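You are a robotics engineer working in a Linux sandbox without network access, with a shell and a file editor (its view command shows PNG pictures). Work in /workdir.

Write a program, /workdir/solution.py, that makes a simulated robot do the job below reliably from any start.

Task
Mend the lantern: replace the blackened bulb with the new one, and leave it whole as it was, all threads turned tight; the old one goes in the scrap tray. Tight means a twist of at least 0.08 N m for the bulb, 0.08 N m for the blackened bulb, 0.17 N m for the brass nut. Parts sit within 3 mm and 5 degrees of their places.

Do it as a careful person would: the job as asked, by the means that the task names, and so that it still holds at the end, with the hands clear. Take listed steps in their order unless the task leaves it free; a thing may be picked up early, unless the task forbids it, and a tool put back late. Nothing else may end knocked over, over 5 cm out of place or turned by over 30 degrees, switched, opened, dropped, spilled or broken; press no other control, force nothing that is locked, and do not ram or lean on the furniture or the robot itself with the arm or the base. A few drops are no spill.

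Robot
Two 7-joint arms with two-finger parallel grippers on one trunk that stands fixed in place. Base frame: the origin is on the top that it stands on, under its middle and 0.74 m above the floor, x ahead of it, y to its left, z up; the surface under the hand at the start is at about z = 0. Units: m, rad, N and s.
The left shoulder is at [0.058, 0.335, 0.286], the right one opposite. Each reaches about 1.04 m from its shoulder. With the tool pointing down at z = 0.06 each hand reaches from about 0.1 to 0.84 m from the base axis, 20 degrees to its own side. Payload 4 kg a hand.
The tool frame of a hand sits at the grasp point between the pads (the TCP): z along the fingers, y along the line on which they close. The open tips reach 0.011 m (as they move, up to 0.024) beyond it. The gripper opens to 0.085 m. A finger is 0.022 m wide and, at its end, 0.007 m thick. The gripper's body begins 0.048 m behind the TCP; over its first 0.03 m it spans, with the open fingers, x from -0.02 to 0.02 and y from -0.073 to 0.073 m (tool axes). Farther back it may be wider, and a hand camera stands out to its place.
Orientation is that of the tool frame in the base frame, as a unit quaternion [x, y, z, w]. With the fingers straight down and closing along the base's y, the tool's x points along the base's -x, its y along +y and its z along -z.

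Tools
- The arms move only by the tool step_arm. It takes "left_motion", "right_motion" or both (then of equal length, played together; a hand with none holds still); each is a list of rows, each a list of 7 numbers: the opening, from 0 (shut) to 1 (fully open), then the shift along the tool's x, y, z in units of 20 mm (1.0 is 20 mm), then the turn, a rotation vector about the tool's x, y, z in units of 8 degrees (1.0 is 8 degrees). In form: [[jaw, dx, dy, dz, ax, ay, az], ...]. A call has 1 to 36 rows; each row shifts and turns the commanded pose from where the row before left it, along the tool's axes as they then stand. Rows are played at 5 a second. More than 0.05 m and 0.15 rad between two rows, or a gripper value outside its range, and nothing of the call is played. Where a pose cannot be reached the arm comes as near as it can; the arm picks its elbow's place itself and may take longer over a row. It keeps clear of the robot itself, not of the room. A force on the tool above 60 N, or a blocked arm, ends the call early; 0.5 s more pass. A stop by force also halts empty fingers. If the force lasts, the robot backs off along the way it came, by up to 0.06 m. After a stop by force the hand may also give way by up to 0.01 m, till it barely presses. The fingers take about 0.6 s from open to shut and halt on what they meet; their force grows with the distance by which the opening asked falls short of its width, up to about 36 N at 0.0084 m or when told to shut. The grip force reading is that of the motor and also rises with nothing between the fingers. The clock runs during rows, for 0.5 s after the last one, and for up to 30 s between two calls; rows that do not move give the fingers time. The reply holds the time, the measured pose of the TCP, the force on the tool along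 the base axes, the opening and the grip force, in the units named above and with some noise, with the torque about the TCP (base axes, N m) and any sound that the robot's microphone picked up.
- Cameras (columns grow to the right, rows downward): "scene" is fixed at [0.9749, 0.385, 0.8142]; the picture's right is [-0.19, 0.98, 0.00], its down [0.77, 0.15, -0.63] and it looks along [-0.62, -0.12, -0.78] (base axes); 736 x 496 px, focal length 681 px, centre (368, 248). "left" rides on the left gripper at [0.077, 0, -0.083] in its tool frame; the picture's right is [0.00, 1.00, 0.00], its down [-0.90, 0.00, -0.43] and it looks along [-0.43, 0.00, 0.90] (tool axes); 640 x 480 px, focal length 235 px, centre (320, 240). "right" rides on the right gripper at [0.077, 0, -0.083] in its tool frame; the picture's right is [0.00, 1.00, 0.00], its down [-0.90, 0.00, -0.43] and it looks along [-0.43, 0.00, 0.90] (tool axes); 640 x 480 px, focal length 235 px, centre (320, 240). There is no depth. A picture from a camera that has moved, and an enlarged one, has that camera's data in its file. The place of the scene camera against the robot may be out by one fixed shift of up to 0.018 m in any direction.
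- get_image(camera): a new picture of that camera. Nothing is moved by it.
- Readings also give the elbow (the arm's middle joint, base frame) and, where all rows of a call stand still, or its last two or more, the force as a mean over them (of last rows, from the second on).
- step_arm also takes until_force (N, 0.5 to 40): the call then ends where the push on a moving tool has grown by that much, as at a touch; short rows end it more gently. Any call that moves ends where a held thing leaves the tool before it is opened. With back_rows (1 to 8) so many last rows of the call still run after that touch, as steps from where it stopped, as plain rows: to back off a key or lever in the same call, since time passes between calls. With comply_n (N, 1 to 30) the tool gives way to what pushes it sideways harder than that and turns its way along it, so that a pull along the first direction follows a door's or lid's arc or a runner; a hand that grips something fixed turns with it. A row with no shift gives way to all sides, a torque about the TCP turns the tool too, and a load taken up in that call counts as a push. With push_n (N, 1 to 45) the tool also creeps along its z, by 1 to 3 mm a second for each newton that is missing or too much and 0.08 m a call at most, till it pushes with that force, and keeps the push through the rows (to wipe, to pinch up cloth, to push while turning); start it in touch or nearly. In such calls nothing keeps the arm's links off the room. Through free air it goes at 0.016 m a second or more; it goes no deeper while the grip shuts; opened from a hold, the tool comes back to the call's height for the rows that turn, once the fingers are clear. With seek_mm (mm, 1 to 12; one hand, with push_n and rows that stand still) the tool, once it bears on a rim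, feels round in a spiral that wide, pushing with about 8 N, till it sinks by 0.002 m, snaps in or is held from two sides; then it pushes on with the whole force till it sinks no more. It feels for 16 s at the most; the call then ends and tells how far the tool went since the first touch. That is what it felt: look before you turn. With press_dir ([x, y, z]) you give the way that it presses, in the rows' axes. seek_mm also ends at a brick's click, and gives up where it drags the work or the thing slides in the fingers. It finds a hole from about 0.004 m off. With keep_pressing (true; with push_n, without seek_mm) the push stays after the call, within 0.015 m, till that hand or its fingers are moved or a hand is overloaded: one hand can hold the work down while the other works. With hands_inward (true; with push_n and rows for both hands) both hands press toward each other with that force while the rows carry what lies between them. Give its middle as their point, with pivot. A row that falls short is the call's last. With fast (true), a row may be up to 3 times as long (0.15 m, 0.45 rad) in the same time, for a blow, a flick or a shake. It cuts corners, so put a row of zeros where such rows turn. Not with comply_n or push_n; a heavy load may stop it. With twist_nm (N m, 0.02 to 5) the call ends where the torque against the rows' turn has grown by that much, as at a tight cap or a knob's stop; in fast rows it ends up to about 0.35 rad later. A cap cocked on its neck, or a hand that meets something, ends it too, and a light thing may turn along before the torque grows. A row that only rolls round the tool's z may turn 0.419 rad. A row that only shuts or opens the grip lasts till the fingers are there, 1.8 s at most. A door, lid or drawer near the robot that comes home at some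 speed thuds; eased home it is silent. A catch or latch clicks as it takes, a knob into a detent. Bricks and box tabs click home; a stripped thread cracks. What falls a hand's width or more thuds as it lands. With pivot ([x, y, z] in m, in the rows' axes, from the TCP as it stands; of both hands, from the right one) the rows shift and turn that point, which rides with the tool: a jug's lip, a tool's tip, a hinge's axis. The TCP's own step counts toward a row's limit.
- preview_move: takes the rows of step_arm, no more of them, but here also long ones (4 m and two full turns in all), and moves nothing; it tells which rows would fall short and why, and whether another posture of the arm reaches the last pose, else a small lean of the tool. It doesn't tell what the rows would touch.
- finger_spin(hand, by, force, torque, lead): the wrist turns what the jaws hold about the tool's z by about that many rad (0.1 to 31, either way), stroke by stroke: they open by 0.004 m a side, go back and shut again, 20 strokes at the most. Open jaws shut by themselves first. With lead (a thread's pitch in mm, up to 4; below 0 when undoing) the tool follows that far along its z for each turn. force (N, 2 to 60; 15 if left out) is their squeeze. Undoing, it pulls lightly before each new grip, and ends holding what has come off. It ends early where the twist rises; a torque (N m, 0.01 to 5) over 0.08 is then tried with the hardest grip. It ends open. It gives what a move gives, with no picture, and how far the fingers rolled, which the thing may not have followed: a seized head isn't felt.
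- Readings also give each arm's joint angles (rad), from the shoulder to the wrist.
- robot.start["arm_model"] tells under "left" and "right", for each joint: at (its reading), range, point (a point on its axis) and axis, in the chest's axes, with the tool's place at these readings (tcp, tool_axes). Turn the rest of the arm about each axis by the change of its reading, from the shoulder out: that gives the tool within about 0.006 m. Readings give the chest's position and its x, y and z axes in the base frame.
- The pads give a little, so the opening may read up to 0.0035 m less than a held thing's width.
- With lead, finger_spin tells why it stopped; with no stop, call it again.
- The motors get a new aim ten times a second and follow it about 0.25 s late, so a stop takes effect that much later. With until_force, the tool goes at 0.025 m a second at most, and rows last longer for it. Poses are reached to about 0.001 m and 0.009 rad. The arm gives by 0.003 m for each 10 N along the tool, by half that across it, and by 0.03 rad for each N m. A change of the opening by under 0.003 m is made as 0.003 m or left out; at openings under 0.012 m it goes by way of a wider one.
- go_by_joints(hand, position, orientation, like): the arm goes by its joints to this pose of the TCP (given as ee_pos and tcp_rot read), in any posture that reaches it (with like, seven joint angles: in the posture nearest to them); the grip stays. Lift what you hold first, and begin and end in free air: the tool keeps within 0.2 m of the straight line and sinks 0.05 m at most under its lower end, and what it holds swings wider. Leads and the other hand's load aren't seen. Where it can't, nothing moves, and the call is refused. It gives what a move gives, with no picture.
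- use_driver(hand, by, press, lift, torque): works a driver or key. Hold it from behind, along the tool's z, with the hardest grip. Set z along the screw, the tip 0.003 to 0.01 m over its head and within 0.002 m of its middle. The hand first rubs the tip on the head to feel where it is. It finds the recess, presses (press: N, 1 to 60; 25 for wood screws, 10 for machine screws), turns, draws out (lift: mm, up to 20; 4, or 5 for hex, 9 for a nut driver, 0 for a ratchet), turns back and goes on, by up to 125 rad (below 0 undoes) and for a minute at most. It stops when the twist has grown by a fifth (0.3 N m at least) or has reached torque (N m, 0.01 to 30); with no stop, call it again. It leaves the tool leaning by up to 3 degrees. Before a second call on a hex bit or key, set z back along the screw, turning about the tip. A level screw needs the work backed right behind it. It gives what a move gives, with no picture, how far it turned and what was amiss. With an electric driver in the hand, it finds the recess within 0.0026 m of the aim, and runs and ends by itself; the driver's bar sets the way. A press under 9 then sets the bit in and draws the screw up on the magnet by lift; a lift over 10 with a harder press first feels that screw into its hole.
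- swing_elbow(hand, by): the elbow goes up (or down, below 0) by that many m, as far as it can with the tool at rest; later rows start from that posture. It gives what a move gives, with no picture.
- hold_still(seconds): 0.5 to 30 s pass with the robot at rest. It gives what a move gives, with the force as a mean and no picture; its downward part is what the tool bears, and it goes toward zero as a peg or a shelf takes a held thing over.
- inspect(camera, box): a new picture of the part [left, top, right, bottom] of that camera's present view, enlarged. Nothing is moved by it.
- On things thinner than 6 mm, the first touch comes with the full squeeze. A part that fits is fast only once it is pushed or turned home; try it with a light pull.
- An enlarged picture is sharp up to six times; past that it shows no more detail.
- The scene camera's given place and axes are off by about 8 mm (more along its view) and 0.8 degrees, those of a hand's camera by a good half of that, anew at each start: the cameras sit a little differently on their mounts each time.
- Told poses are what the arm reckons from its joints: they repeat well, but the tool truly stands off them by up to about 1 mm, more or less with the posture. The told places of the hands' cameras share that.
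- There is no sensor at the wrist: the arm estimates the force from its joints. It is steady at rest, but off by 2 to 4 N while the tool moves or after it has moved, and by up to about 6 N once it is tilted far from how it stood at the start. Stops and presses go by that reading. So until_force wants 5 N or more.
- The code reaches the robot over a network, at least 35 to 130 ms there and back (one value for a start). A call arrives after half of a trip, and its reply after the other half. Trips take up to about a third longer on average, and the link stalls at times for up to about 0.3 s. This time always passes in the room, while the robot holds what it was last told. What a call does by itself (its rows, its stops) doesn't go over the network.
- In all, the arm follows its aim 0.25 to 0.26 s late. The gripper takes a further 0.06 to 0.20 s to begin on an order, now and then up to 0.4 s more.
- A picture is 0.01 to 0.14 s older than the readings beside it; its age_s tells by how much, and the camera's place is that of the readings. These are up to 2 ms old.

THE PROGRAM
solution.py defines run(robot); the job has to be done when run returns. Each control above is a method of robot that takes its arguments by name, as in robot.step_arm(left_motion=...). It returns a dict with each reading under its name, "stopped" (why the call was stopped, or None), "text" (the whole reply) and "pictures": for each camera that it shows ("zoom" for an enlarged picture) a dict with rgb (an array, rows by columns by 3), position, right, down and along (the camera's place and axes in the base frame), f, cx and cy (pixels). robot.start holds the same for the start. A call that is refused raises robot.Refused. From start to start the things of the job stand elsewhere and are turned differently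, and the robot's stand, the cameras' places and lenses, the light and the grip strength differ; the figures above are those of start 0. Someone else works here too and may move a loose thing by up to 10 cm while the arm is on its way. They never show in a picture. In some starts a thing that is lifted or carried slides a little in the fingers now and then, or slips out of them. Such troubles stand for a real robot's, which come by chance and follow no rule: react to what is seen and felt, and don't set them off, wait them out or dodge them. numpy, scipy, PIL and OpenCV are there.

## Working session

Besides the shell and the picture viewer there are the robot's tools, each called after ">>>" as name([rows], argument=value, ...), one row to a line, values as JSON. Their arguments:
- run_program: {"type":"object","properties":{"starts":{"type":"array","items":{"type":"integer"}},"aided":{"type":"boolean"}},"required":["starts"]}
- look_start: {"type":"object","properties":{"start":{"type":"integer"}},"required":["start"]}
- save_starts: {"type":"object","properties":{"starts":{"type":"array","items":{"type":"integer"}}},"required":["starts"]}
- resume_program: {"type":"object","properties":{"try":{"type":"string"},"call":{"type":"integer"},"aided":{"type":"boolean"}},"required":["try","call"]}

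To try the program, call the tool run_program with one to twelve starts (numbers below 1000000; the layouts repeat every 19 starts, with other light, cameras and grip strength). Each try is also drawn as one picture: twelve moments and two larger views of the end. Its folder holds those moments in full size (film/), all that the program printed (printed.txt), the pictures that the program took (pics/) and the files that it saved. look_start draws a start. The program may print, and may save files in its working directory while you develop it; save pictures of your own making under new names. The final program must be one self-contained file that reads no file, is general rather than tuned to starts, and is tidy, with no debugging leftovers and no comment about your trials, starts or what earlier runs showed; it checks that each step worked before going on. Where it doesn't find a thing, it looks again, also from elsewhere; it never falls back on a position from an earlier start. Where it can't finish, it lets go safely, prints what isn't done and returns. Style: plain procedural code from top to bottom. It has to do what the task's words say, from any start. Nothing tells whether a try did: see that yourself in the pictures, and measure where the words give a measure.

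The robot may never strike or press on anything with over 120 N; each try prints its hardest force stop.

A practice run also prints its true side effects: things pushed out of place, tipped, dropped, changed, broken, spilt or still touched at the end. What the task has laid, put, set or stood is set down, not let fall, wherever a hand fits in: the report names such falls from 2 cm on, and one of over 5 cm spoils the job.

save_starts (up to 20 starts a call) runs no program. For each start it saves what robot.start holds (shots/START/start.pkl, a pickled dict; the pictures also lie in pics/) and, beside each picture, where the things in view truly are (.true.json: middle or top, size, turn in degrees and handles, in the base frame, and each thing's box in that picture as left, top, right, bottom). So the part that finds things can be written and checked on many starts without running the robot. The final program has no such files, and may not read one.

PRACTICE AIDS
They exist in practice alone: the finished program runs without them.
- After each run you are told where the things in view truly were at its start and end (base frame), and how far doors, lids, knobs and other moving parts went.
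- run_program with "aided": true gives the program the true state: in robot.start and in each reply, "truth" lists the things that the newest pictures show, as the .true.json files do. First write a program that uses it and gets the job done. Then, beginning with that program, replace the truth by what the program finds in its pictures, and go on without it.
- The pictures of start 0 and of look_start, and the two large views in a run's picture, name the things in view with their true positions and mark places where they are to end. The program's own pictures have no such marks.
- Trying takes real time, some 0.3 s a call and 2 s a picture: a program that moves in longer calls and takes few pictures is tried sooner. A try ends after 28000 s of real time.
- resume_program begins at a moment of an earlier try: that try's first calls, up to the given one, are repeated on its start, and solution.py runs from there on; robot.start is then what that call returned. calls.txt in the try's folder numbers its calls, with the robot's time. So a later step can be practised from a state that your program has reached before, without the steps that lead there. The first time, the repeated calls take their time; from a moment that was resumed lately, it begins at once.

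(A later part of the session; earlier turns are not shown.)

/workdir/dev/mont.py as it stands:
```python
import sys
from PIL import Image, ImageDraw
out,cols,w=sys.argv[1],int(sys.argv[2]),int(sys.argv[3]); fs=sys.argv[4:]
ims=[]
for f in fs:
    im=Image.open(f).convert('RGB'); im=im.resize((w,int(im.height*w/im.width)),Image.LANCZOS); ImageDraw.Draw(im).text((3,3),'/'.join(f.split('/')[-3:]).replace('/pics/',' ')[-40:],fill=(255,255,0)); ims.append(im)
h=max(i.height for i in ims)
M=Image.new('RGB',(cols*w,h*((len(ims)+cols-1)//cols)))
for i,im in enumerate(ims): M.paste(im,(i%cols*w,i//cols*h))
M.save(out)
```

>>> run_program(starts=[20,22,23,25,26,28,29,30,31,34,35,37], aided=true)

```text
start 20: the program ran to its end; ended at 154 s after 101 calls; force stops 0; side effects: none; picture: runs/011_start20/film.png
truly, at the start (base frame, m): glass globe middle [0.247, -0.389, 0.103], turned -45.0 degrees; wire cage middle [0.247, -0.389, 0.12], turned -45.0 degrees; bulb middle [0.363, -0.708, 0.016], turned -67.0 degrees; brass nut middle [0.201, -0.342, 0.067], turned -45.0 degrees; brass nut middle [0.294, -0.436, 0.067], turned -45.0 degrees; blackened bulb middle [0.247, -0.389, 0.098], turned -45.0 degrees; scrap tray top [0.439, -0.519, 0.004], turned 121.0 degrees; leaflet middle [0.56, -0.22, 0.133], turned -41.0 degrees; scrap tray middle [0.439, -0.519, 0.015], turned -59.0 degrees; bulb block middle [0.291, -0.6, 0.012], turned -41.0 degrees
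truly, at the end (base frame, m): glass globe middle [0.247, -0.389, 0.103], turned -45.0 degrees; wire cage middle [0.247, -0.389, 0.12], turned -45.0 degrees; bulb middle [0.363, -0.709, 0.016], turned -80.0 degrees; brass nut middle [0.201, -0.342, 0.067], turned -45.0 degrees; brass nut middle [0.294, -0.436, 0.067], turned -34.0 degrees; blackened bulb middle [0.247, -0.389, 0.098], turned -45.0 degrees; scrap tray top [0.439, -0.519, 0.004], turned 121.0 degrees; bulb block middle [0.291, -0.6, 0.012], turned -41.0 degrees; scrap tray middle [0.439, -0.519, 0.015], turned -59.0 degrees; leaflet middle [0.56, -0.22, 0.133], turned -41.0 degrees

start 22: the program ran to its end; ended at 147 s after 101 calls; force stops 0; side effects: none; picture: runs/011_start22/film.png
truly, at the start (base frame, m): glass globe middle [0.247, -0.389, 0.103], turned -45.0 degrees; wire cage middle [0.247, -0.389, 0.12], turned -45.0 degrees; bulb middle [0.311, -0.692, 0.016], turned -134.0 degrees; brass nut middle [0.201, -0.342, 0.067], turned -45.0 degrees; brass nut middle [0.294, -0.436, 0.067], turned -45.0 degrees; blackened bulb middle [0.247, -0.389, 0.098], turned -45.0 degrees; scrap tray top [0.525, -0.533, 0.004], turned 103.0 degrees; leaflet middle [0.406, -0.124, 0.133], turned -38.0 degrees; scrap tray middle [0.525, -0.533, 0.015], turned -77.0 degrees; bulb block middle [0.38, -0.641, 0.012], turned -50.0 degrees
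truly, at the end (base frame, m): glass globe middle [0.247, -0.389, 0.103], turned -45.0 degrees; wire cage middle [0.247, -0.389, 0.12], turned -45.0 degrees; bulb middle [0.317, -0.687, 0.016], turned -141.0 degrees; brass nut middle [0.201, -0.342, 0.067], turned -45.0 degrees; brass nut middle [0.294, -0.436, 0.067], turned -41.0 degrees; blackened bulb middle [0.247, -0.389, 0.098], turned -45.0 degrees; scrap tray top [0.525, -0.533, 0.004], turned 103.0 degrees; bulb block middle [0.38, -0.641, 0.012], turned -50.0 degrees; scrap tray middle [0.525, -0.533, 0.015], turned -77.0 degrees; leaflet middle [0.406, -0.124, 0.133], turned -38.0 degrees

start 23: the program ran to its end; ended at 153 s after 101 calls; force stops 0; side effects: none; picture: runs/011_start23/film.png
truly, at the start (base frame, m): glass globe middle [0.247, -0.389, 0.103], turned -45.0 degrees; wire cage middle [0.247, -0.389, 0.12], turned -45.0 degrees; bulb middle [0.425, -0.669, 0.016], turned -6.0 degrees; brass nut middle [0.201, -0.342, 0.067], turned -45.0 degrees; brass nut middle [0.294, -0.436, 0.067], turned -45.0 degrees; blackened bulb middle [0.247, -0.389, 0.098], turned -45.0 degrees; scrap tray top [0.463, -0.517, 0.004], turned 140.0 degrees; leaflet middle [0.418, -0.147, 0.133], turned -56.0 degrees; scrap tray middle [0.463, -0.517, 0.015], turned -40.0 degrees; bulb block middle [0.299, -0.57, 0.012], turned -82.0 degrees
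truly, at the end (base frame, m): glass globe middle [0.247, -0.389, 0.103], turned -45.0 degrees; wire cage middle [0.247, -0.389, 0.12], turned -45.0 degrees; bulb middle [0.434, -0.67, 0.016], turned -6.0 degrees; brass nut middle [0.201, -0.342, 0.067], turned -45.0 degrees; brass nut middle [0.294, -0.436, 0.067], turned -32.0 degrees; blackened bulb middle [0.247, -0.389, 0.098], turned -45.0 degrees; scrap tray top [0.463, -0.517, 0.004], turned 140.0 degrees; bulb block middle [0.299, -0.57, 0.012], turned -82.0 degrees; scrap tray middle [0.463, -0.517, 0.015], turned -40.0 degrees; leaflet middle [0.418, -0.147, 0.133], turned -56.0 degrees

start 25: the program ran to its end; ended at 159 s after 101 calls; force stops 0; side effects: none; picture: runs/011_start25/film.png
truly, at the start (base frame, m): glass globe middle [0.389, 0.248, 0.103], turned 45.0 degrees; wire cage middle [0.389, 0.248, 0.12], turned 45.0 degrees; bulb middle [0.61, 0.212, 0.016], turned -99.0 degrees; brass nut middle [0.342, 0.201, 0.067], turned 45.0 degrees; brass nut middle [0.436, 0.294, 0.067], turned 45.0 degrees; blackened bulb middle [0.389, 0.248, 0.098], turned 45.0 degrees; scrap tray top [0.515, 0.459, 0.004], turned -150.0 degrees; scrap tray middle [0.515, 0.459, 0.015], turned 30.0 degrees; leaflet middle [0.253, 0.561, 0.133], turned 55.0 degrees; bulb block middle [0.651, 0.395, 0.012], turned 68.0 degrees
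truly, at the end (base frame, m): glass globe middle [0.389, 0.248, 0.103], turned 45.0 degrees; wire cage middle [0.389, 0.248, 0.12], turned 45.0 degrees; bulb middle [0.61, 0.208, 0.016], turned -99.0 degrees; brass nut middle [0.342, 0.201, 0.067], turned 45.0 degrees; brass nut middle [0.436, 0.294, 0.067], turned 56.0 degrees; blackened bulb middle [0.389, 0.248, 0.098], turned 45.0 degrees; scrap tray top [0.515, 0.459, 0.004], turned -150.0 degrees; scrap tray middle [0.515, 0.459, 0.015], turned 30.0 degrees; bulb block middle [0.651, 0.395, 0.012], turned 68.0 degrees; leaflet middle [0.253, 0.561, 0.133], turned 55.0 degrees

start 26: the program ran to its end; ended at 154 s after 101 calls; force stops 0; side effects: none; picture: runs/011_start26/film.png
truly, at the start (base frame, m): glass globe middle [0.247, -0.389, 0.103], turned -45.0 degrees; wire cage middle [0.247, -0.389, 0.12], turned -45.0 degrees; bulb middle [0.229, -0.595, 0.016], turned 74.0 degrees; brass nut middle [0.201, -0.342, 0.067], turned -45.0 degrees; brass nut middle [0.294, -0.436, 0.067], turned -45.0 degrees; blackened bulb middle [0.247, -0.389, 0.098], turned -45.0 degrees; scrap tray top [0.523, -0.555, 0.004], turned 142.0 degrees; leaflet middle [0.477, -0.215, 0.133], turned -53.0 degrees; scrap tray middle [0.523, -0.555, 0.015], turned -38.0 degrees; bulb block middle [0.392, -0.625, 0.012], turned -27.0 degrees
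truly, at the end (base frame, m): glass globe middle [0.247, -0.389, 0.103], turned -45.0 degrees; wire cage middle [0.247, -0.389, 0.12], turned -45.0 degrees; bulb middle [0.228, -0.597, 0.016], turned 71.0 degrees; brass nut middle [0.201, -0.342, 0.067], turned -45.0 degrees; brass nut middle [0.294, -0.436, 0.067], turned -42.0 degrees; blackened bulb middle [0.247, -0.389, 0.098], turned -45.0 degrees; scrap tray top [0.523, -0.555, 0.004], turned 142.0 degrees; bulb block middle [0.392, -0.625, 0.012], turned -27.0 degrees; leaflet middle [0.477, -0.215, 0.133], turned -53.0 degrees; scrap tray middle [0.523, -0.555, 0.015], turned -38.0 degrees

start 28: the program ran to its end; ended at 150 s after 101 calls; force stops 0; side effects: none; picture: runs/011_start28/film.png
truly, at the start (base frame, m): glass globe middle [0.247, -0.389, 0.103], turned -45.0 degrees; wire cage middle [0.247, -0.389, 0.12], turned -45.0 degrees; bulb middle [0.21, -0.576, 0.016], turned -37.0 degrees; brass nut middle [0.201, -0.342, 0.067], turned -45.0 degrees; brass nut middle [0.294, -0.436, 0.067], turned -45.0 degrees; blackened bulb middle [0.247, -0.389, 0.098], turned -45.0 degrees; scrap tray top [0.517, -0.557, 0.004], turned 155.0 degrees; leaflet middle [0.394, -0.202, 0.133], turned -48.0 degrees; scrap tray middle [0.517, -0.557, 0.015], turned -25.0 degrees; bulb block middle [0.405, -0.649, 0.012], turned -48.0 degrees
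truly, at the end (base frame, m): glass globe middle [0.247, -0.389, 0.103], turned -45.0 degrees; wire cage middle [0.247, -0.389, 0.12], turned -45.0 degrees; bulb middle [0.211, -0.578, 0.016], turned -37.0 degrees; brass nut middle [0.201, -0.342, 0.067], turned -45.0 degrees; brass nut middle [0.294, -0.436, 0.067], turned -41.0 degrees; blackened bulb middle [0.247, -0.389, 0.098], turned -45.0 degrees; scrap tray top [0.517, -0.557, 0.004], turned 155.0 degrees; leaflet middle [0.394, -0.202, 0.133], turned -48.0 degrees; bulb block middle [0.405, -0.649, 0.012], turned -48.0 degrees; scrap tray middle [0.517, -0.557, 0.015], turned -25.0 degrees

start 29: the program ran to its end; ended at 158 s after 101 calls; force stops 0; side effects: none; picture: runs/011_start29/film.png
truly, at the start (base frame, m): glass globe middle [0.247, -0.389, 0.103], turned -45.0 degrees; wire cage middle [0.247, -0.389, 0.12], turned -45.0 degrees; bulb middle [0.209, -0.601, 0.016], turned -66.0 degrees; brass nut middle [0.201, -0.342, 0.067], turned -45.0 degrees; brass nut middle [0.294, -0.436, 0.067], turned -45.0 degrees; blackened bulb middle [0.247, -0.389, 0.098], turned -45.0 degrees; scrap tray top [0.512, -0.569, 0.004], turned 140.0 degrees; leaflet middle [0.508, -0.195, 0.133], turned -33.0 degrees; bulb block middle [0.381, -0.65, 0.012], turned -32.0 degrees; scrap tray middle [0.512, -0.569, 0.015], turned -40.0 degrees
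truly, at the end (base frame, m): glass globe middle [0.247, -0.389, 0.103], turned -45.0 degrees; wire cage middle [0.247, -0.389, 0.12], turned -45.0 degrees; bulb middle [0.209, -0.602, 0.016], turned -53.0 degrees; brass nut middle [0.201, -0.342, 0.067], turned -45.0 degrees; brass nut middle [0.294, -0.436, 0.067], turned -43.0 degrees; blackened bulb middle [0.247, -0.389, 0.098], turned -45.0 degrees; scrap tray top [0.512, -0.569, 0.004], turned 140.0 degrees; bulb block middle [0.381, -0.65, 0.012], turned -32.0 degrees; scrap tray middle [0.512, -0.569, 0.015], turned -40.0 degrees; leaflet middle [0.508, -0.195, 0.133], turned -33.0 degrees

start 30: the program ran to its end; ended at 157 s after 101 calls; force stops 0; side effects: none; picture: runs/011_start30/film.png
truly, at the start (base frame, m): glass globe middle [0.247, -0.389, 0.103], turned -45.0 degrees; wire cage middle [0.247, -0.389, 0.12], turned -45.0 degrees; bulb middle [0.423, -0.732, 0.016], turned -70.0 degrees; brass nut middle [0.201, -0.342, 0.067], turned -45.0 degrees; brass nut middle [0.294, -0.436, 0.067], turned -45.0 degrees; blackened bulb middle [0.247, -0.389, 0.098], turned -45.0 degrees; scrap tray top [0.459, -0.515, 0.004], turned 136.0 degrees; leaflet middle [0.47, -0.226, 0.133], turned -39.0 degrees; scrap tray middle [0.459, -0.515, 0.015], turned -44.0 degrees; bulb block middle [0.319, -0.621, 0.012], turned -23.0 degrees
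truly, at the end (base frame, m): glass globe middle [0.247, -0.389, 0.103], turned -45.0 degrees; wire cage middle [0.247, -0.389, 0.12], turned -45.0 degrees; bulb middle [0.424, -0.736, 0.017], turned -71.0 degrees; brass nut middle [0.201, -0.342, 0.067], turned -45.0 degrees; brass nut middle [0.294, -0.436, 0.067], turned -40.0 degrees; blackened bulb middle [0.247, -0.389, 0.098], turned -45.0 degrees; scrap tray top [0.459, -0.515, 0.004], turned 136.0 degrees; bulb block middle [0.319, -0.621, 0.012], turned -23.0 degrees; scrap tray middle [0.459, -0.515, 0.015], turned -44.0 degrees; leaflet middle [0.47, -0.226, 0.133], turned -39.0 degrees

start 31: the program ran to its end; ended at 151 s after 101 calls; force stops 0; side effects: none; picture: runs/011_start31/film.png
truly, at the start (base frame, m): glass globe middle [0.247, -0.389, 0.103], turned -45.0 degrees; wire cage middle [0.247, -0.389, 0.12], turned -45.0 degrees; bulb middle [0.242, -0.6, 0.016], turned -94.0 degrees; brass nut middle [0.201, -0.342, 0.067], turned -45.0 degrees; brass nut middle [0.294, -0.436, 0.067], turned -45.0 degrees; blackened bulb middle [0.247, -0.389, 0.098], turned -45.0 degrees; scrap tray top [0.467, -0.507, 0.004], turned 150.0 degrees; leaflet middle [0.45, -0.158, 0.133], turned -53.0 degrees; scrap tray middle [0.467, -0.507, 0.015], turned -30.0 degrees; bulb block middle [0.328, -0.665, 0.012], turned -84.0 degrees
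truly, at the end (base frame, m): glass globe middle [0.247, -0.389, 0.103], turned -45.0 degrees; wire cage middle [0.247, -0.389, 0.12], turned -45.0 degrees; bulb middle [0.243, -0.6, 0.016], turned -92.0 degrees; brass nut middle [0.201, -0.342, 0.067], turned -45.0 degrees; brass nut middle [0.294, -0.436, 0.067], turned -43.0 degrees; blackened bulb middle [0.247, -0.389, 0.098], turned -45.0 degrees; scrap tray top [0.467, -0.507, 0.004], turned 150.0 degrees; scrap tray middle [0.467, -0.507, 0.015], turned -30.0 degrees; bulb block middle [0.328, -0.665, 0.012], turned -84.0 degrees; leaflet middle [0.45, -0.158, 0.133], turned -53.0 degrees

start 34: the program ran to its end; ended at 65 s after 55 calls; force stops 0; side effects: none; picture: runs/011_start34/film.png
truly, at the start (base frame, m): glass globe middle [0.247, -0.389, 0.103], turned -45.0 degrees; wire cage middle [0.247, -0.389, 0.12], turned -45.0 degrees; bulb middle [0.203, -0.575, 0.016], turned -179.0 degrees; brass nut middle [0.201, -0.342, 0.067], turned -45.0 degrees; brass nut middle [0.294, -0.436, 0.067], turned -45.0 degrees; blackened bulb middle [0.247, -0.389, 0.098], turned -45.0 degrees; scrap tray top [0.443, -0.472, 0.004], turned 134.0 degrees; bulb block middle [0.399, -0.633, 0.012], turned -55.0 degrees; scrap tray middle [0.443, -0.472, 0.015], turned -46.0 degrees; leaflet middle [0.487, -0.21, 0.133], turned -54.0 degrees
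truly, at the end (base frame, m): glass globe middle [0.247, -0.389, 0.103], turned -45.0 degrees; wire cage middle [0.247, -0.389, 0.12], turned -45.0 degrees; bulb middle [0.152, -0.482, 0.017], turned 19.0 degrees; brass nut middle [0.201, -0.342, 0.067], turned -45.0 degrees; brass nut middle [0.294, -0.436, 0.067], turned -45.0 degrees; blackened bulb middle [0.247, -0.389, 0.098], turned -45.0 degrees; scrap tray top [0.443, -0.472, 0.004], turned 134.0 degrees; bulb block middle [0.399, -0.633, 0.012], turned -55.0 degrees; scrap tray middle [0.443, -0.472, 0.015], turned -46.0 degrees; leaflet middle [0.487, -0.21, 0.133], turned -54.0 degrees

start 35: the program ran to its end; ended at 156 s after 101 calls; force stops 0; side effects: none; picture: runs/011_start35/film.png
truly, at the start (base frame, m): glass globe middle [0.247, -0.389, 0.103], turned -45.0 degrees; wire cage middle [0.247, -0.389, 0.12], turned -45.0 degrees; bulb middle [0.26, -0.656, 0.016], turned -124.0 degrees; brass nut middle [0.201, -0.342, 0.067], turned -45.0 degrees; brass nut middle [0.294, -0.436, 0.067], turned -45.0 degrees; blackened bulb middle [0.247, -0.389, 0.098], turned -45.0 degrees; scrap tray top [0.538, -0.536, 0.004], turned 126.0 degrees; leaflet middle [0.374, -0.194, 0.133], turned -34.0 degrees; bulb block middle [0.364, -0.611, 0.012], turned -54.0 degrees; scrap tray middle [0.538, -0.536, 0.015], turned -54.0 degrees
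truly, at the end (base frame, m): glass globe middle [0.247, -0.389, 0.103], turned -45.0 degrees; wire cage middle [0.247, -0.389, 0.12], turned -45.0 degrees; bulb middle [0.26, -0.657, 0.016], turned -137.0 degrees; brass nut middle [0.201, -0.342, 0.067], turned -45.0 degrees; brass nut middle [0.294, -0.436, 0.067], turned -44.0 degrees; blackened bulb middle [0.247, -0.389, 0.098], turned -45.0 degrees; scrap tray top [0.538, -0.536, 0.004], turned 126.0 degrees; bulb block middle [0.364, -0.611, 0.012], turned -54.0 degrees; leaflet middle [0.374, -0.194, 0.133], turned -34.0 degrees; scrap tray middle [0.538, -0.536, 0.015], turned -54.0 degrees

start 37: the program ran to its end; ended at 154 s after 101 calls; force stops 0; side effects: none; picture: runs/011_start37/film.png
truly, at the start (base frame, m): glass globe middle [0.247, -0.389, 0.103], turned -45.0 degrees; wire cage middle [0.247, -0.389, 0.12], turned -45.0 degrees; bulb middle [0.356, -0.714, 0.016], turned -104.0 degrees; brass nut middle [0.201, -0.342, 0.067], turned -45.0 degrees; brass nut middle [0.294, -0.436, 0.067], turned -45.0 degrees; blackened bulb middle [0.247, -0.389, 0.098], turned -45.0 degrees; scrap tray top [0.449, -0.522, 0.004], turned 136.0 degrees; scrap tray middle [0.449, -0.522, 0.015], turned -44.0 degrees; bulb block middle [0.319, -0.625, 0.012], turned -28.0 degrees; leaflet middle [0.52, -0.254, 0.133], turned -38.0 degrees
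truly, at the end (base frame, m): glass globe middle [0.247, -0.389, 0.103], turned -45.0 degrees; wire cage middle [0.247, -0.389, 0.12], turned -45.0 degrees; bulb middle [0.357, -0.71, 0.016], turned -18.0 degrees; brass nut middle [0.201, -0.342, 0.067], turned -45.0 degrees; brass nut middle [0.294, -0.436, 0.067], turned -39.0 degrees; blackened bulb middle [0.247, -0.389, 0.098], turned -45.0 degrees; scrap tray top [0.449, -0.522, 0.004], turned 136.0 degrees; scrap tray middle [0.449, -0.522, 0.015], turned -44.0 degrees; bulb block middle [0.319, -0.625, 0.012], turned -28.0 degrees; leaflet middle [0.52, -0.254, 0.133], turned -38.0 degrees
```

```bash
cd /workdir; cut -c1-200 runs/011_start20/log.txt | sed -n '10,42p;62,100p' | sed 's/F\[[^]]*\] Mz[-0-9.]* //'; echo; cut -c1-220 runs/011_start34/log.txt | tail -22| sed 's/F\[[^]]*\] Mz[-0-9.]* //'
```

```text
job r t26.8 [ 240.5 -396.6  300.4] y-135.1 l0.2 w85.1/0
travel<job r t30.0 [ 363.4 -707.8  299.7] y-157.0 l0.2 w50.4/0
travel<job r t33.1 [ 362.4 -707.5  129.4] y-157.0 l0.3 w50.4/0
travel<job r t36.2 [ 364.2 -708.    70.2] y-157.0 l0.2 w50.4/0
job r t38.5 [ 363.  -708.    29.3] y-156.9 l0.3 w50.4/0
set_opening<job r t40.1 [ 363.1 -708.1   29.6] y-156.9 l0.3 w32.4/26 {bulb0 [ 362 -708   16] y-73 t91 hand[-1.  -0.6 13.6]}
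job r t41.2 [ 362.6 -708.2   49.9] y-156.9 l0.3 w32.4/26 {bulb0 [ 362 -709   37] y-73 t91 hand[-0.9  0.4 12.9]}
job r t42.2 [ 363.1 -708.7   89.6] y-156.9 l0.3 w32.4/26 {bulb0 [ 362 -709   76] y-73 t91 hand[-1.2 -0.2 13.6]}
job r t43.0 [ 384.3 -729.    89.2] y-156.9 l0.2 w32.4/26 {bulb0 [ 383 -730   76] y-72 t91 hand[-1.6  0.4 13.2]}
job r t43.9 [ 362.9 -708.1   89.1] y-156.9 l0.3 w32.4/26 {bulb0 [ 362 -708   76] y-72 t91 hand[-0.8 -0.5 13.1]}
job r t45.8 [ 363.2 -708.4  188.4] y-156.9 l0.3 w32.4/26 {bulb0 [ 363 -709  175] y-73 t91 hand[-0.5  0.4 13.4]}
job r t47.8 [ 434.4 -778.4  189.3] y-156.9 l0.3 w32.4/26 {bulb0 [ 434 -779  176] y-73 t91 hand[-0.6  0.4 13.3]}
job r t49.1 [ 363.3 -708.1  189.9] y-156.9 l0.3 w32.4/26 {bulb0 [ 363 -709  177] y-73 t91 hand[-0.7  0.6 12.9]}
job r t50.5 [ 433.9 -778.8  189.2] y-156.9 l0.4 w32.4/26 {bulb0 [ 433 -779  176] y-73 t91 hand[-1.  -0.2 13.2]}
job r t51.8 [ 363.1 -708.2  188.9] y-156.9 l0.3 w32.4/27 {bulb0 [ 362 -708  176] y-73 t91 hand[-1.  -0.7 12.9]}
job r t53.1 [ 362.6 -708.5   89.5] y-157.0 l0.3 w32.4/26 {bulb0 [ 362 -709   76] y-73 t91 hand[-0.8  0.2 13.5]}
job r t53.9 [ 363.5 -708.5   49.3] y-156.9 l0.3 w32.4/27 {bulb0 [ 363 -709   36] y-73 t91 hand[-0.7  0.2 13.3]}
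job r t55.8 [ 363.3 -707.8   29.6] y-156.9 l0.3 w32.4/26 !row 1 (right hand): force {bulb0 [ 363 -708   16] y-72 t91 hand[-0.4  0.  13.6]}
set_opening<job r t57.0 [ 363.4 -707.8   29.5] y-156.9 l0.3 w50.0/0 {bulb0 [ 363 -708   16] y-73 t91 hand[-0.5 -0.  13.5]}
job r t58.4 [ 362.6 -708.6  130.2] y-156.9 l0.3 w50.0/0
travel<job r t61.4 [ 363.1 -707.7  129.6] y-162.9 l0.3 w50.0/0
travel<job r t64.6 [ 363.1 -707.9   69.5] y-162.9 l0.4 w50.0/0
job r t66.8 [ 362.6 -708.5   29.1] y-162.9 l0.3 w50.0/0
set_opening<job r t68.0 [ 363.  -708.4   30.1] y-162.9 l0.3 w33.7/35 {bulb0 [ 362 -708   16] y-73 t91 hand[-0.8 -0.7 14.1]}
job r t68.9 [ 363.4 -708.    49.6] y-162.9 l0.3 w33.7/34 {bulb0 [ 363 -708   36] y-73 t91 hand[-0.3 -0.1 13.6]}
job r t69.7 [ 363.6 -707.9   89.5] y-162.9 l0.3 w33.7/35 {bulb0 [ 363 -708   76] y-73 t91 hand[-0.6 -0.  13.5]}
job r t70.5 [ 384.4 -729.4   89. ] y-162.9 l0.5 w33.7/35 {bulb0 [ 384 -729   75] y-72 t91 hand[-0.2 -0.5 14. ]}
job r t71.2 [ 362.9 -707.9   89.5] y-162.9 l0.2 w33.7/36 {bulb0 [ 362 -708   76] y-73 t91 hand[-0.8 -0.2 13.5]}
job r t73.2 [ 363.6 -708.1  189.1] y-162.9 l0.4 w33.7/35 {bulb0 [ 363 -708  175] y-73 t91 hand[-0.5 -0.2 14.1]}
job r t75.1 [ 434.  -778.8  189.8] y-162.9 l0.4 w33.7/36 {bulb0 [ 433 -779  176] y-73 t91 hand[-0.9 -0.1 13.8]}
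job r t77.1 [ 362.9 -708.7  189.8] y-162.9 l0.4 w33.7/35 {bulb0 [ 362 -709  176] y-73 t91 hand[-0.9  0.1 13.8]}
job r t79.0 [ 433.9 -779.6  189.8] y-162.9 l0.4 w33.7/35 {bulb0 [ 433 -780  176] y-73 t91 hand[-0.9  0.2 13.8]}
job r t81.0 [ 363.5 -708.7  189.7] y-162.9 l0.4 w33.7/36 {bulb0 [ 362 -709  176] y-73 t91 hand[-1.4 -0.1 13.7]}
roll<job r t121.6 [ 301.1 -447.8   88.7] y-62.1 l15.3 w28.1/0 {brass nut1 [ 294 -436   68] y-114 t0 hand[ 7.8 -0.8 23.6]}
roll<job r t123.6 [ 300.3 -448.2   88.4] y-62.1 l15.3 w28.1/0 {brass nut1 [ 294 -436   68] y-81 t0 hand[ 7.9  0.1 23.3]}
roll<job r t125.6 [ 300.5 -448.3   88.4] y-62.1 l15.3 w28.1/0 {brass nut1 [ 294 -436   68] y-36 t0 hand[ 8.  -0.  23.4]}
roll<job r t128.8 [ 300.8 -448.2   88.5] y-62.1 l15.3 w28.1/0 {brass nut1 [ 294 -436   68] y49 t0 hand[ 8.1 -0.3 23.5]}
roll<job r t132.1 [ 300.5 -448.2   88.6] y-62.1 l15.3 w28.1/0 {brass nut1 [ 294 -436   68] y116 t0 hand[ 7.9 -0.  23.5]}
roll<job r t135.3 [ 300.5 -448.7   88.7] y-62.1 l15.3 w28.1/0 {brass nut1 [ 294 -436   68] y43 t0 hand[ 8.3  0.2 23.7]}
roll<job r t138.5 [ 300.4 -448.1   88.1] y-62.1 l15.3 w28.1/0 {brass nut1 [ 294 -436   68] y-26 t0 hand[ 7.9 -0.  23. ]}
roll<job r t145.3 [ 300.  -448.1   88.6] y-62.1 l15.3 w28.1/0 {brass nut1 [ 294 -436   68] y145 t0 hand[ 7.6  0.3 23.4]}
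roll<job r t152.1 [ 300.3 -447.7   88.6] y-62.1 l15.3 w28.1/0 {brass nut1 [ 294 -436   67] y-34 t0 hand[ 7.1 -0.1 24.3]}
job r t152.9 [ 297.1 -440.3   88.3] y-62.2 l14.7 w32.0/0
job r t154.3 [ 295.6 -440.4  238.4] y-61.6 l14.8 w32.0/0

job r t26.9 [ 240.5 -396.2  299.9] y-135.1 l0.3 w85.1/0
travel<job r t32.4 [ 203.7 -575.5  299.4] y-269.0 l0.2 w50.5/0
travel<job r t35.6 [ 202.2 -575.   130.7] y-268.9 l0.2 w50.5/0
travel<job r t38.8 [ 202.5 -574.9   69.8] y-269.2 l0.1 w50.5/0 {bulb0 [ 152 -482   17] y19 t91}
job r t41.1 [ 202.6 -574.7   29.1] y-269.2 l0.1 w50.5/0
set_opening<job r t42.4 [ 202.6 -574.6   29.1] y-269.2 l0.1 w26.2/0
job r t43.3 [ 202.7 -574.7   49.1] y-269.2 l0.2 w26.2/0
job r t44.3 [ 203.3 -574.9   88.9] y-269.2 l0.2 w26.2/0
job r t45.1 [ 224.6 -595.9   88.8] y-269.2 l0.3 w26.2/0
job r t45.9 [ 203.  -575.    88.9] y-269.2 l0.3 w26.2/0
job r t47.2 [ 203.5 -575.2  188.8] y-269.2 l0.2 w26.2/0
job r t48.6 [ 275.1 -645.5  188.7] y-269.2 l0.3 w26.2/0
job r t49.8 [ 204.  -574.7  188. ] y-269.2 l0.3 w26.2/0
job r t51.2 [ 274.5 -646.   188.4] y-269.2 l0.3 w26.2/0
job r t52.4 [ 203.6 -574.3  187.8] y-269.2 l0.2 w26.2/0
job r t53.6 [ 203.1 -575.    87.6] y-269.2 l0.2 w26.2/0
job r t54.5 [ 202.7 -575.3   48.1] y-269.1 l0.3 w26.2/0
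job r t56.2 [ 202.5 -574.8   24. ] y-269.2 l0.1 w26.2/0
set_opening<job r t57.4 [ 202.6 -574.9   24. ] y-269.2 l0.1 w50.5/0
job r t58.6 [ 202.9 -575.2  129.6] y-269.2 l0.2 w50.5/0
travel<job r t64.9 [ 151.8 -482.2  129.9] y-250.9 l0.3 w50.5/0
TROUBLE no way [ 0.152 -0.482  0.07 ]
```

```bash
cd /workdir; for s in 20 22 23 25 26 28 29 30 31 35 37; do echo "== $s"; grep -o 'bulb0 [^}]*hand[^}]*' runs/011_start$s/log.txt | sed 's/bulb0 \[[^]]*\] //; s/hand//; s/  */ /g; s/\[ /[/' | tr '\n' ';' | cut -c1-900; echo; grep '^roll' runs/011_start$s/log.txt | sed -n 's/.*nut1 \[[^]]*\] y\([-0-9]*\).*/\1/p' | tr '\n' ' '; echo; done
```

```text
== 20
y-73 t91 [-1. -0.6 13.6];y-73 t91 [-0.9 0.4 12.9];y-73 t91 [-1.2 -0.2 13.6];y-72 t91 [-1.6 0.4 13.2];y-72 t91 [-0.8 -0.5 13.1];y-73 t91 [-0.5 0.4 13.4];y-73 t91 [-0.6 0.4 13.3];y-73 t91 [-0.7 0.6 12.9];y-73 t91 [-1. -0.2 13.2];y-73 t91 [-1. -0.7 12.9];y-73 t91 [-0.8 0.2 13.5];y-73 t91 [-0.7 0.2 13.3];y-72 t91 [-0.4 0. 13.6];y-73 t91 [-0.5 -0. 13.5];y-73 t91 [-0.8 -0.7 14.1];y-73 t91 [-0.3 -0.1 13.6];y-73 t91 [-0.6 -0. 13.5];y-72 t91 [-0.2 -0.5 14. ];y-73 t91 [-0.8 -0.2 13.5];y-73 t91 [-0.5 -0.2 14.1];y-73 t91 [-0.9 -0.1 13.8];y-73 t91 [-0.9 0.1 13.8];y-73 t91 [-0.9 0.2 13.8];y-73 t91 [-1.4 -0.1 13.7];y-73 t91 [-0.8 -0.2 13.4];y-73 t91 [-0.7 0. 13.4];y-79 t91 [-0.9 0.5 13.9];y-80 t91 [-0.7 -0.4 13.9];

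42 79 124 166 -157 -114 -81 -36 49 116 43 -26 145 -34 
== 22
y-134 t91 [0.8 -0.3 13.8];y-134 t91 [0.5 -0.7 13.6];y-134 t91 [0.4 -0.5 13.7];y-133 t90 [0.2 -0. 12.7];y-134 t91 [0.2 -0.5 13.3];y-133 t91 [0. -0.1 13.1];y-133 t90 [0.6 -0.1 13.5];y-134 t91 [0.7 -0.4 12.6];y-133 t90 [-0.2 -0.3 13.5];y-134 t91 [0.5 0.3 13.2];y-134 t91 [0.7 -0.2 13.4];y-134 t91 [0.3 -0.1 13.6];y-134 t91 [0.3 -0.3 13.7];y-139 t91 [-0.2 -8.1 13.6];y-142 t91 [0.9 0.2 12.4];y-142 t91 [0.4 -0.6 11.7];y-143 t91 [0.3 -0. 12.1];y-141 t91 [0.3 0.3 11.8];y-143 t91 [0.7 -0.5 11.8];y-142 t91 [0.7 -0.6 11.8];y-141 t91 [0.5 -0.4 11.3];y-143 t91 [0.9 -0.7 11.7];y-142 t91 [0.5 0.2 11.9];y-143 t91 [-0. -0.3 11.6];y-142 t91 [0.3 -0.6 11.6];y-142 t91 [0.1 -0.4 11.4];y-141 t91 [0.3 0.4 12.1];

67 109 166 -142 -84 -23 31 92 -161 -51 -160 100 -175 -41 
== 23
y-6 t91 [-0.2 0. 13.5];y-6 t91 [0.1 -0.7 13.1];y-6 t91 [0.1 0.2 12.5];y-6 t91 [-0.6 -0. 12.8];y-6 t91 [0.2 0.1 12.9];y-6 t91 [-0.8 -0.6 12.7];y-6 t91 [0.2 0.1 13.4];y-6 t91 [-0.9 -0.7 13. ];y-6 t91 [-0.2 -0.4 12.4];y-6 t91 [-0.7 0.1 13.1];y-6 t91 [-0.5 -0.1 12.6];y-6 t91 [-0.4 -0.1 13.3];y-6 t91 [-0.2 -1. 12.3];y-7 t91 [0.9 -0.6 13.1];y-7 t91 [0.1 -0.8 13.1];y-7 t91 [0.6 -0.8 12.9];y-7 t91 [0.6 -0.6 12.7];y-7 t91 [0.6 0.1 12.9];y-7 t91 [0.7 -0.8 13.2];y-7 t91 [1.1 -0.3 13.1];y-7 t91 [0.6 -0.4 12.6];y-7 t91 [0.1 -0.5 12.6];y-7 t91 [0.7 0.1 12.7];y-7 t91 [0.6 -0.6 13.2];y-7 t91 [0.1 -0.5 13.1];y-7 t91 [0.7 -0.5 13.2];y-6 t91 [-0.1 -7.4 13.1];

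71 118 157 -161 -117 -77 -9 29 130 -134 159 71 -166 -32 
== 25
y-98 t91 [0.6 0.2 13.6];y-99 t91 [0.3 0.4 13. ];y-98 t91 [0. 0.2 12.6];y-99 t91 [0.7 0.3 13.2];y-98 t91 [0.6 0. 12.9];y-98 t91 [0.5 0.7 13.5];y-99 t91 [-0.1 0.4 13.3];y-98 t91 [0. 0.3 12.5];y-98 t91 [-0.4 0.4 13.6];y-99 t91 [0.1 0. 13.3];y-99 t91 [-0. 0.2 12.4];y-98 t91 [-0.1 -0.2 13.2];y-99 t91 [0.2 0.8 12.1];y-99 t91 [-0.4 0.5 13.4];y-99 t91 [0.2 0.3 12.9];y-99 t91 [-0.4 0.1 13.6];y-99 t91 [-0.5 0.3 13.1];y-99 t91 [0.3 0.2 12.7];y-99 t91 [0.4 0.7 12.6];y-99 t91 [-0.2 0.3 12.8];y-99 t91 [-0.1 0.8 12.8];y-99 t91 [0.5 0.6 13.6];y-99 t91 [-0.1 0.1 12.5];y-99 t91 [-0. 0.4 13.2];y-99 t91 [0.1 0.7 12.8];y-99 t91 [0.5 -0.2 13.4];y-99 t91 [0.8 0.8 13.3];

163 -160 -101 -45 16 78 137 -178 -70 48 -56 -159 -38 56 
== 26
y74 t91 [0.2 0.1 13.1];y74 t91 [0.2 -0.3 13.5];y73 t91 [-0.1 0.4 13.1];y73 t91 [0.3 -0.5 12.7];y73 t91 [-0.2 0.2 13.3];y72 t91 [-0.1 0. 13.2];y73 t91 [0. 0.2 13.5];y72 t91 [-0.5 -0.4 13.6];y72 t91 [-0.2 0.2 13.5];y72 t91 [-0.4 -0.3 12.9];y72 t91 [-0.2 -0. 13.1];y73 t91 [0.3 -0.4 13.4];y72 t91 [-0.4 0.9 13.4];y72 t91 [0.5 -0.4 12.2];y71 t91 [0.2 -0.2 12.3];y71 t91 [0.7 0.3 12.4];y72 t91 [-0. -0. 13.1];y71 t91 [0.9 -0.2 12.6];y70 t91 [0.2 0.2 12.2];y71 t91 [0. -0. 13.];y70 t91 [0.1 -0. 12.9];y71 t91 [0.6 -0.3 12.1];y71 t91 [0.3 -0.3 12.2];y71 t91 [0.2 -0.2 12.3];y71 t91 [0.3 -0.2 12.5];

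18 49 77 99 127 157 -167 -134 -95 -61 -121 -174 46 -42 
== 28
y-37 t91 [0.2 -0.6 14.2];y-37 t91 [0.6 0.6 14. ];y-37 t91 [-0.8 -0. 13.3];y-37 t91 [0.2 -0.6 13.1];y-37 t91 [0.4 0.6 14.2];y-37 t91 [-0.4 -0.1 13.6];y-37 t91 [0.6 0.3 13.7];y-37 t91 [0.2 -0.5 13.7];y-37 t91 [0.3 0.2 13.5];y-37 t91 [0.3 0.1 13.6];y-37 t91 [0.2 -0.4 14. ];y-37 t91 [-0.1 -0.1 13.9];y-37 t91 [-1. -0.1 12.7];y-37 t91 [-1. -0.3 12.8];y-37 t91 [-1.2 0. 13. ];y-37 t91 [-0.9 0.5 12.8];y-37 t91 [-1.2 -0.1 12.9];y-37 t91 [-1.2 0.2 12.1];y-37 t91 [-0.6 -0.7 12.4];y-37 t91 [-1.3 -0.3 12.9];y-37 t91 [-0.7 -0. 12.4];y-37 t91 [-0.9 -0.5 12.3];y-37 t91 [-1.1 -0.1 12.2];y-37 t91 [-0.9 -0.4 12.8];

41 80 124 171 -146 -108 -71 -26 42 120 36 -50 102 -41 
== 29
y-60 t91 [-1.3 0.5 13.5];y-60 t91 [-0.8 0.3 13.2];y-61 t91 [-1.3 0.6 13.2];y-60 t91 [-0.7 -0.1 13.3];y-60 t91 [-1.6 0.7 12.8];y-61 t91 [-1.2 -0.3 12.8];y-60 t91 [-1.2 0.5 13.3];y-60 t91 [-0.6 0.4 12.9];y-60 t91 [-1.7 0.5 12.8];y-61 t91 [-0.8 0.2 12.7];y-60 t91 [-0.2 0.2 13.6];y-60 t91 [-1.2 0.5 13.3];y-60 t91 [-1.3 0.1 13.3];y-60 t91 [-0.4 -0.2 13.7];y-60 t91 [0.1 -0.5 13.1];y-60 t91 [-0.1 -0.1 13.7];y-60 t91 [-0.2 -0.3 13.2];y-60 t91 [0. -0.7 13.1];y-60 t91 [0.1 -0. 12.7];y-60 t91 [0.3 0.3 13.4];y-60 t91 [0.4 0.2 13.5];y-60 t91 [0.1 0.2 13.7];y-60 t91 [0.1 0.5 13.7];y-60 t91 [0.2 0.3 13.6];y-53 t91 [0.3 -0.3 13.7];

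71 114 153 -175 -138 -114 -73 -25 52 120 28 -63 82 -43 
== 30
y-70 t91 [0.9 0.3 13.4];y-70 t91 [0.6 -0.1 13.2];y-70 t91 [0.1 0.2 13.5];y-70 t91 [1. 0.4 12.5];y-70 t91 [0.3 0.2 13.2];y-70 t91 [0.4 -0.4 13.5];y-70 t91 [0.2 -0.2 13.1];y-70 t91 [0.5 -0.4 13. ];y-70 t91 [0.9 -0.1 12.8];y-70 t91 [-0.2 -0.1 13.5];y-70 t91 [0.2 -0.4 13. ];y-70 t91 [0.4 0.2 12.9];y-70 t91 [0.1 -0.3 13.8];y-71 t91 [1.2 0. 12.9];y-71 t91 [0.3 0.2 12.1];y-71 t91 [1. -0.3 12.9];y-71 t91 [0.8 -0.1 12.5];y-71 t91 [1.2 -0. 12.3];y-71 t91 [1.1 -0.4 12.3];y-71 t91 [1.3 -0.3 12.4];y-71 t91 [1. -0.2 12.1];y-71 t91 [0.7 0.6 12.4];y-71 t91 [1.1 -0.2 12.6];y-71 t91 [0.4 0.1 12.6];y-71 t91 [1.1 -0.4 12.3];y-71 t91 [0.2 -0.3 12.7];y-71 t91 [0.6 -1.3 11.6];

60 110 159 -148 -103 -51 -7 39 148 -100 166 65 177 -40 
== 31
y-94 t91 [0.8 -0.1 12.8];y-93 t91 [0.9 -0. 12.2];y-93 t91 [0.9 0.2 13. ];y-94 t91 [0.3 0.3 12.1];y-93 t91 [0.6 0.4 12.3];y-93 t91 [0.3 -0.5 12.7];y-93 t91 [0.6 -0.5 12.7];y-93 t91 [0.3 -0.6 12.7];y-94 t91 [0.6 -0.3 12. ];y-93 t91 [0.5 -0.5 12.3];y-93 t91 [0.6 0.4 12.7];y-93 t91 [0.8 -0.4 12.9];y-93 t91 [0.8 -1.4 12.9];y-92 t91 [-1.3 0.1 13.5];y-92 t91 [-1. -0. 13.7];y-92 t91 [-1.5 -0.1 13.7];y-92 t91 [-0.7 0.3 13.4];y-92 t91 [-0.7 -0.2 13.3];y-92 t91 [-1.5 -0.1 13.1];y-92 t91 [-0.9 -0.8 13.1];y-93 t91 [-0.8 0.3 12.7];y-92 t91 [-0.5 -0.5 12.8];y-92 t91 [-0.9 -0.4 13.2];y-92 t91 [-1.5 0.2 13.3];y-92 t91 [-1.4 -0.3 13.5];y-92 t91 [-0.7 -0.5 13.3];y-92 t91 [-0.6 0.4 13.3];

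40 72 101 147 -164 -114 -50 4 96 -160 110 8 134 -43 
== 35
y-124 t91 [0.7 -0.5 12.6];y-124 t91 [1.2 -0.5 12.6];y-124 t91 [0.5 -0.3 12.5];y-125 t91 [0.6 0.5 12.5];y-124 t91 [1.2 -0.1 12.7];y-124 t91 [0.9 -0.3 13.3];y-124 t91 [1.4 0.1 12.6];y-124 t91 [1.1 0.4 13.4];y-124 t91 [0.7 -0.4 13.3];y-132 t91 [0.3 0.3 13.1];y-132 t91 [0.4 0.3 13.2];y-131 t91 [-0.2 0.8 13. ];y-132 t91 [-0.2 0.7 11.9];y-132 t91 [0.4 0.1 12.9];y-132 t91 [-0.1 0.3 12.7];y-133 t91 [0. 0. 12.5];y-135 t91 [-0.5 0. 12.6];y-134 t91 [-0. 0.2 12.2];y-133 t91 [0.3 -0.1 12.3];y-134 t91 [0.3 -0. 12.9];y-132 t91 [0. -0.1 12.5];y-134 t91 [0.5 -0.1 13. ];y-133 t91 [0.5 0.1 12.8];y-134 t91 [-0.1 -0.5 12.8];y-137 t91 [0. 0.4 12.8];

47 77 119 157 -169 -130 -97 -56 38 120 29 -39 105 -44 
== 37
y-40 t92 [-0.7 -1.5 35.6];y-18 t91 [-1.9 -6.1 39.6];y-18 t91 [-1.2 -6.7 38.4];y-18 t91 [0.2 -0.2 13.4];y-17 t91 [0.2 -0.4 12.7];y-18 t91 [1. -0.4 13.5];y-18 t91 [0.8 -0.4 13. ];y-18 t91 [0.3 -0.5 12.6];y-18 t91 [0.9 -0.4 12.9];y-18 t91 [0.1 -0.7 12.5];y-18 t91 [1.2 -0.5 12.7];y-19 t91 [0.1 -0.8 12.7];y-18 t91 [0.8 -0.6 12.7];y-18 t91 [0.9 -0.3 13.5];y-18 t91 [0.5 -0.1 12.9];y-18 t91 [0.2 -0.7 13.4];

57 95 134 170 -152 -122 -80 -38 60 141 44 -24 145 -39 
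```

```bash
cd /workdir; cut -c1-230 runs/011_start37/log.txt | sed -n '12,24p'; cat runs/011_start37/printed.txt runs/011_start34/printed.txt; ls runs/011_start37/pics | grep png | tr '\n' ' '; python3 dev/mont.py /tmp/m.png 4 480 $(ls runs/011_start37/pics/*.png | tail -n +4)
```

```text
travel<job r t32.3 [ 356.7 -713.9  129.3] y-193.8 l0.3 F[0.8, 3.1, 0.9] Mz-0.02 w50.4/0
travel<job r t35.4 [ 356.4 -713.6   70.4] y-194.3 l0.3 F[0.4, 1.9, 1.4] Mz-0.20 w50.4/0
job r t37.3 [ 357.1 -715.3   52.6] y-194.4 l0.6 F[-0.2, 2.2, 2.1] Mz-0.14 w50.4/0 !row 2 (right hand): force {bulb0 [ 357 -714   17] y-40 t92 hand[-0.7 -1.5 35.6]}
set_opening<job r t38.5 [ 357.3 -715.    55.7] y-194.4 l0.6 F[-0.2, 1.6, 6.8] Mz-0.16 w22.4/2 {bulb0 [ 357 -709   16] y-18 t91 hand[-1.9 -6.1 39.6]}
job r t39.8 [ 356.4 -714.6   71.8] y-194.4 l0.4 F[0.5, 1.4, -0.1] Mz-0.13 w25.5/0
job r t40.8 [ 356.4 -714.2  112.2] y-194.4 l0.4 F[1.1, 1.6, 0.9] Mz-0.17 w25.5/0
job r t41.7 [ 377.7 -735.5  111.5] y-194.4 l0.4 F[0.5, 2.2, 0.8] Mz-0.14 w25.5/0
job r t42.4 [ 356.4 -713.7  111.8] y-194.4 l0.6 F[0.2, 1.5, 1.0] Mz-0.06 w25.5/0
job r t43.8 [ 356.4 -714.9  212.7] y-194.5 l0.5 F[0.4, 1.6, 0.9] Mz-0.14 w25.5/0
job r t45.7 [ 427.2 -785.1  212.7] y-194.5 l0.4 F[0.4, 2.2, 1.3] Mz-0.22 w25.5/0
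job r t47.6 [ 357.2 -714.8  212.5] y-194.4 l0.3 F[0.2, 2.2, 1.5] Mz-0.09 w25.5/0
job r t48.9 [ 427.9 -785.5  211.5] y-194.5 l0.3 F[-0.4, 2.7, 0.9] Mz-0.02 w25.5/0
job r t50.1 [ 355.9 -714.5  211.7] y-194.5 l0.7 F[0.3, 2.9, 0.7] Mz-0.18 w25.5/0
000_left.png 000_right.png 000_scene.png 006_right.png 009_right.png 013_right.png 014_zoom.png 017_zoom.png 021_zoom.png 024_zoom.png 028_zoom.png 035_zoom.png 041_zoom.png 055_zoom.png 063_zoom.png 069_zoom.png 083_zoom.png 093_zoom.png 095_zoom.png 
```

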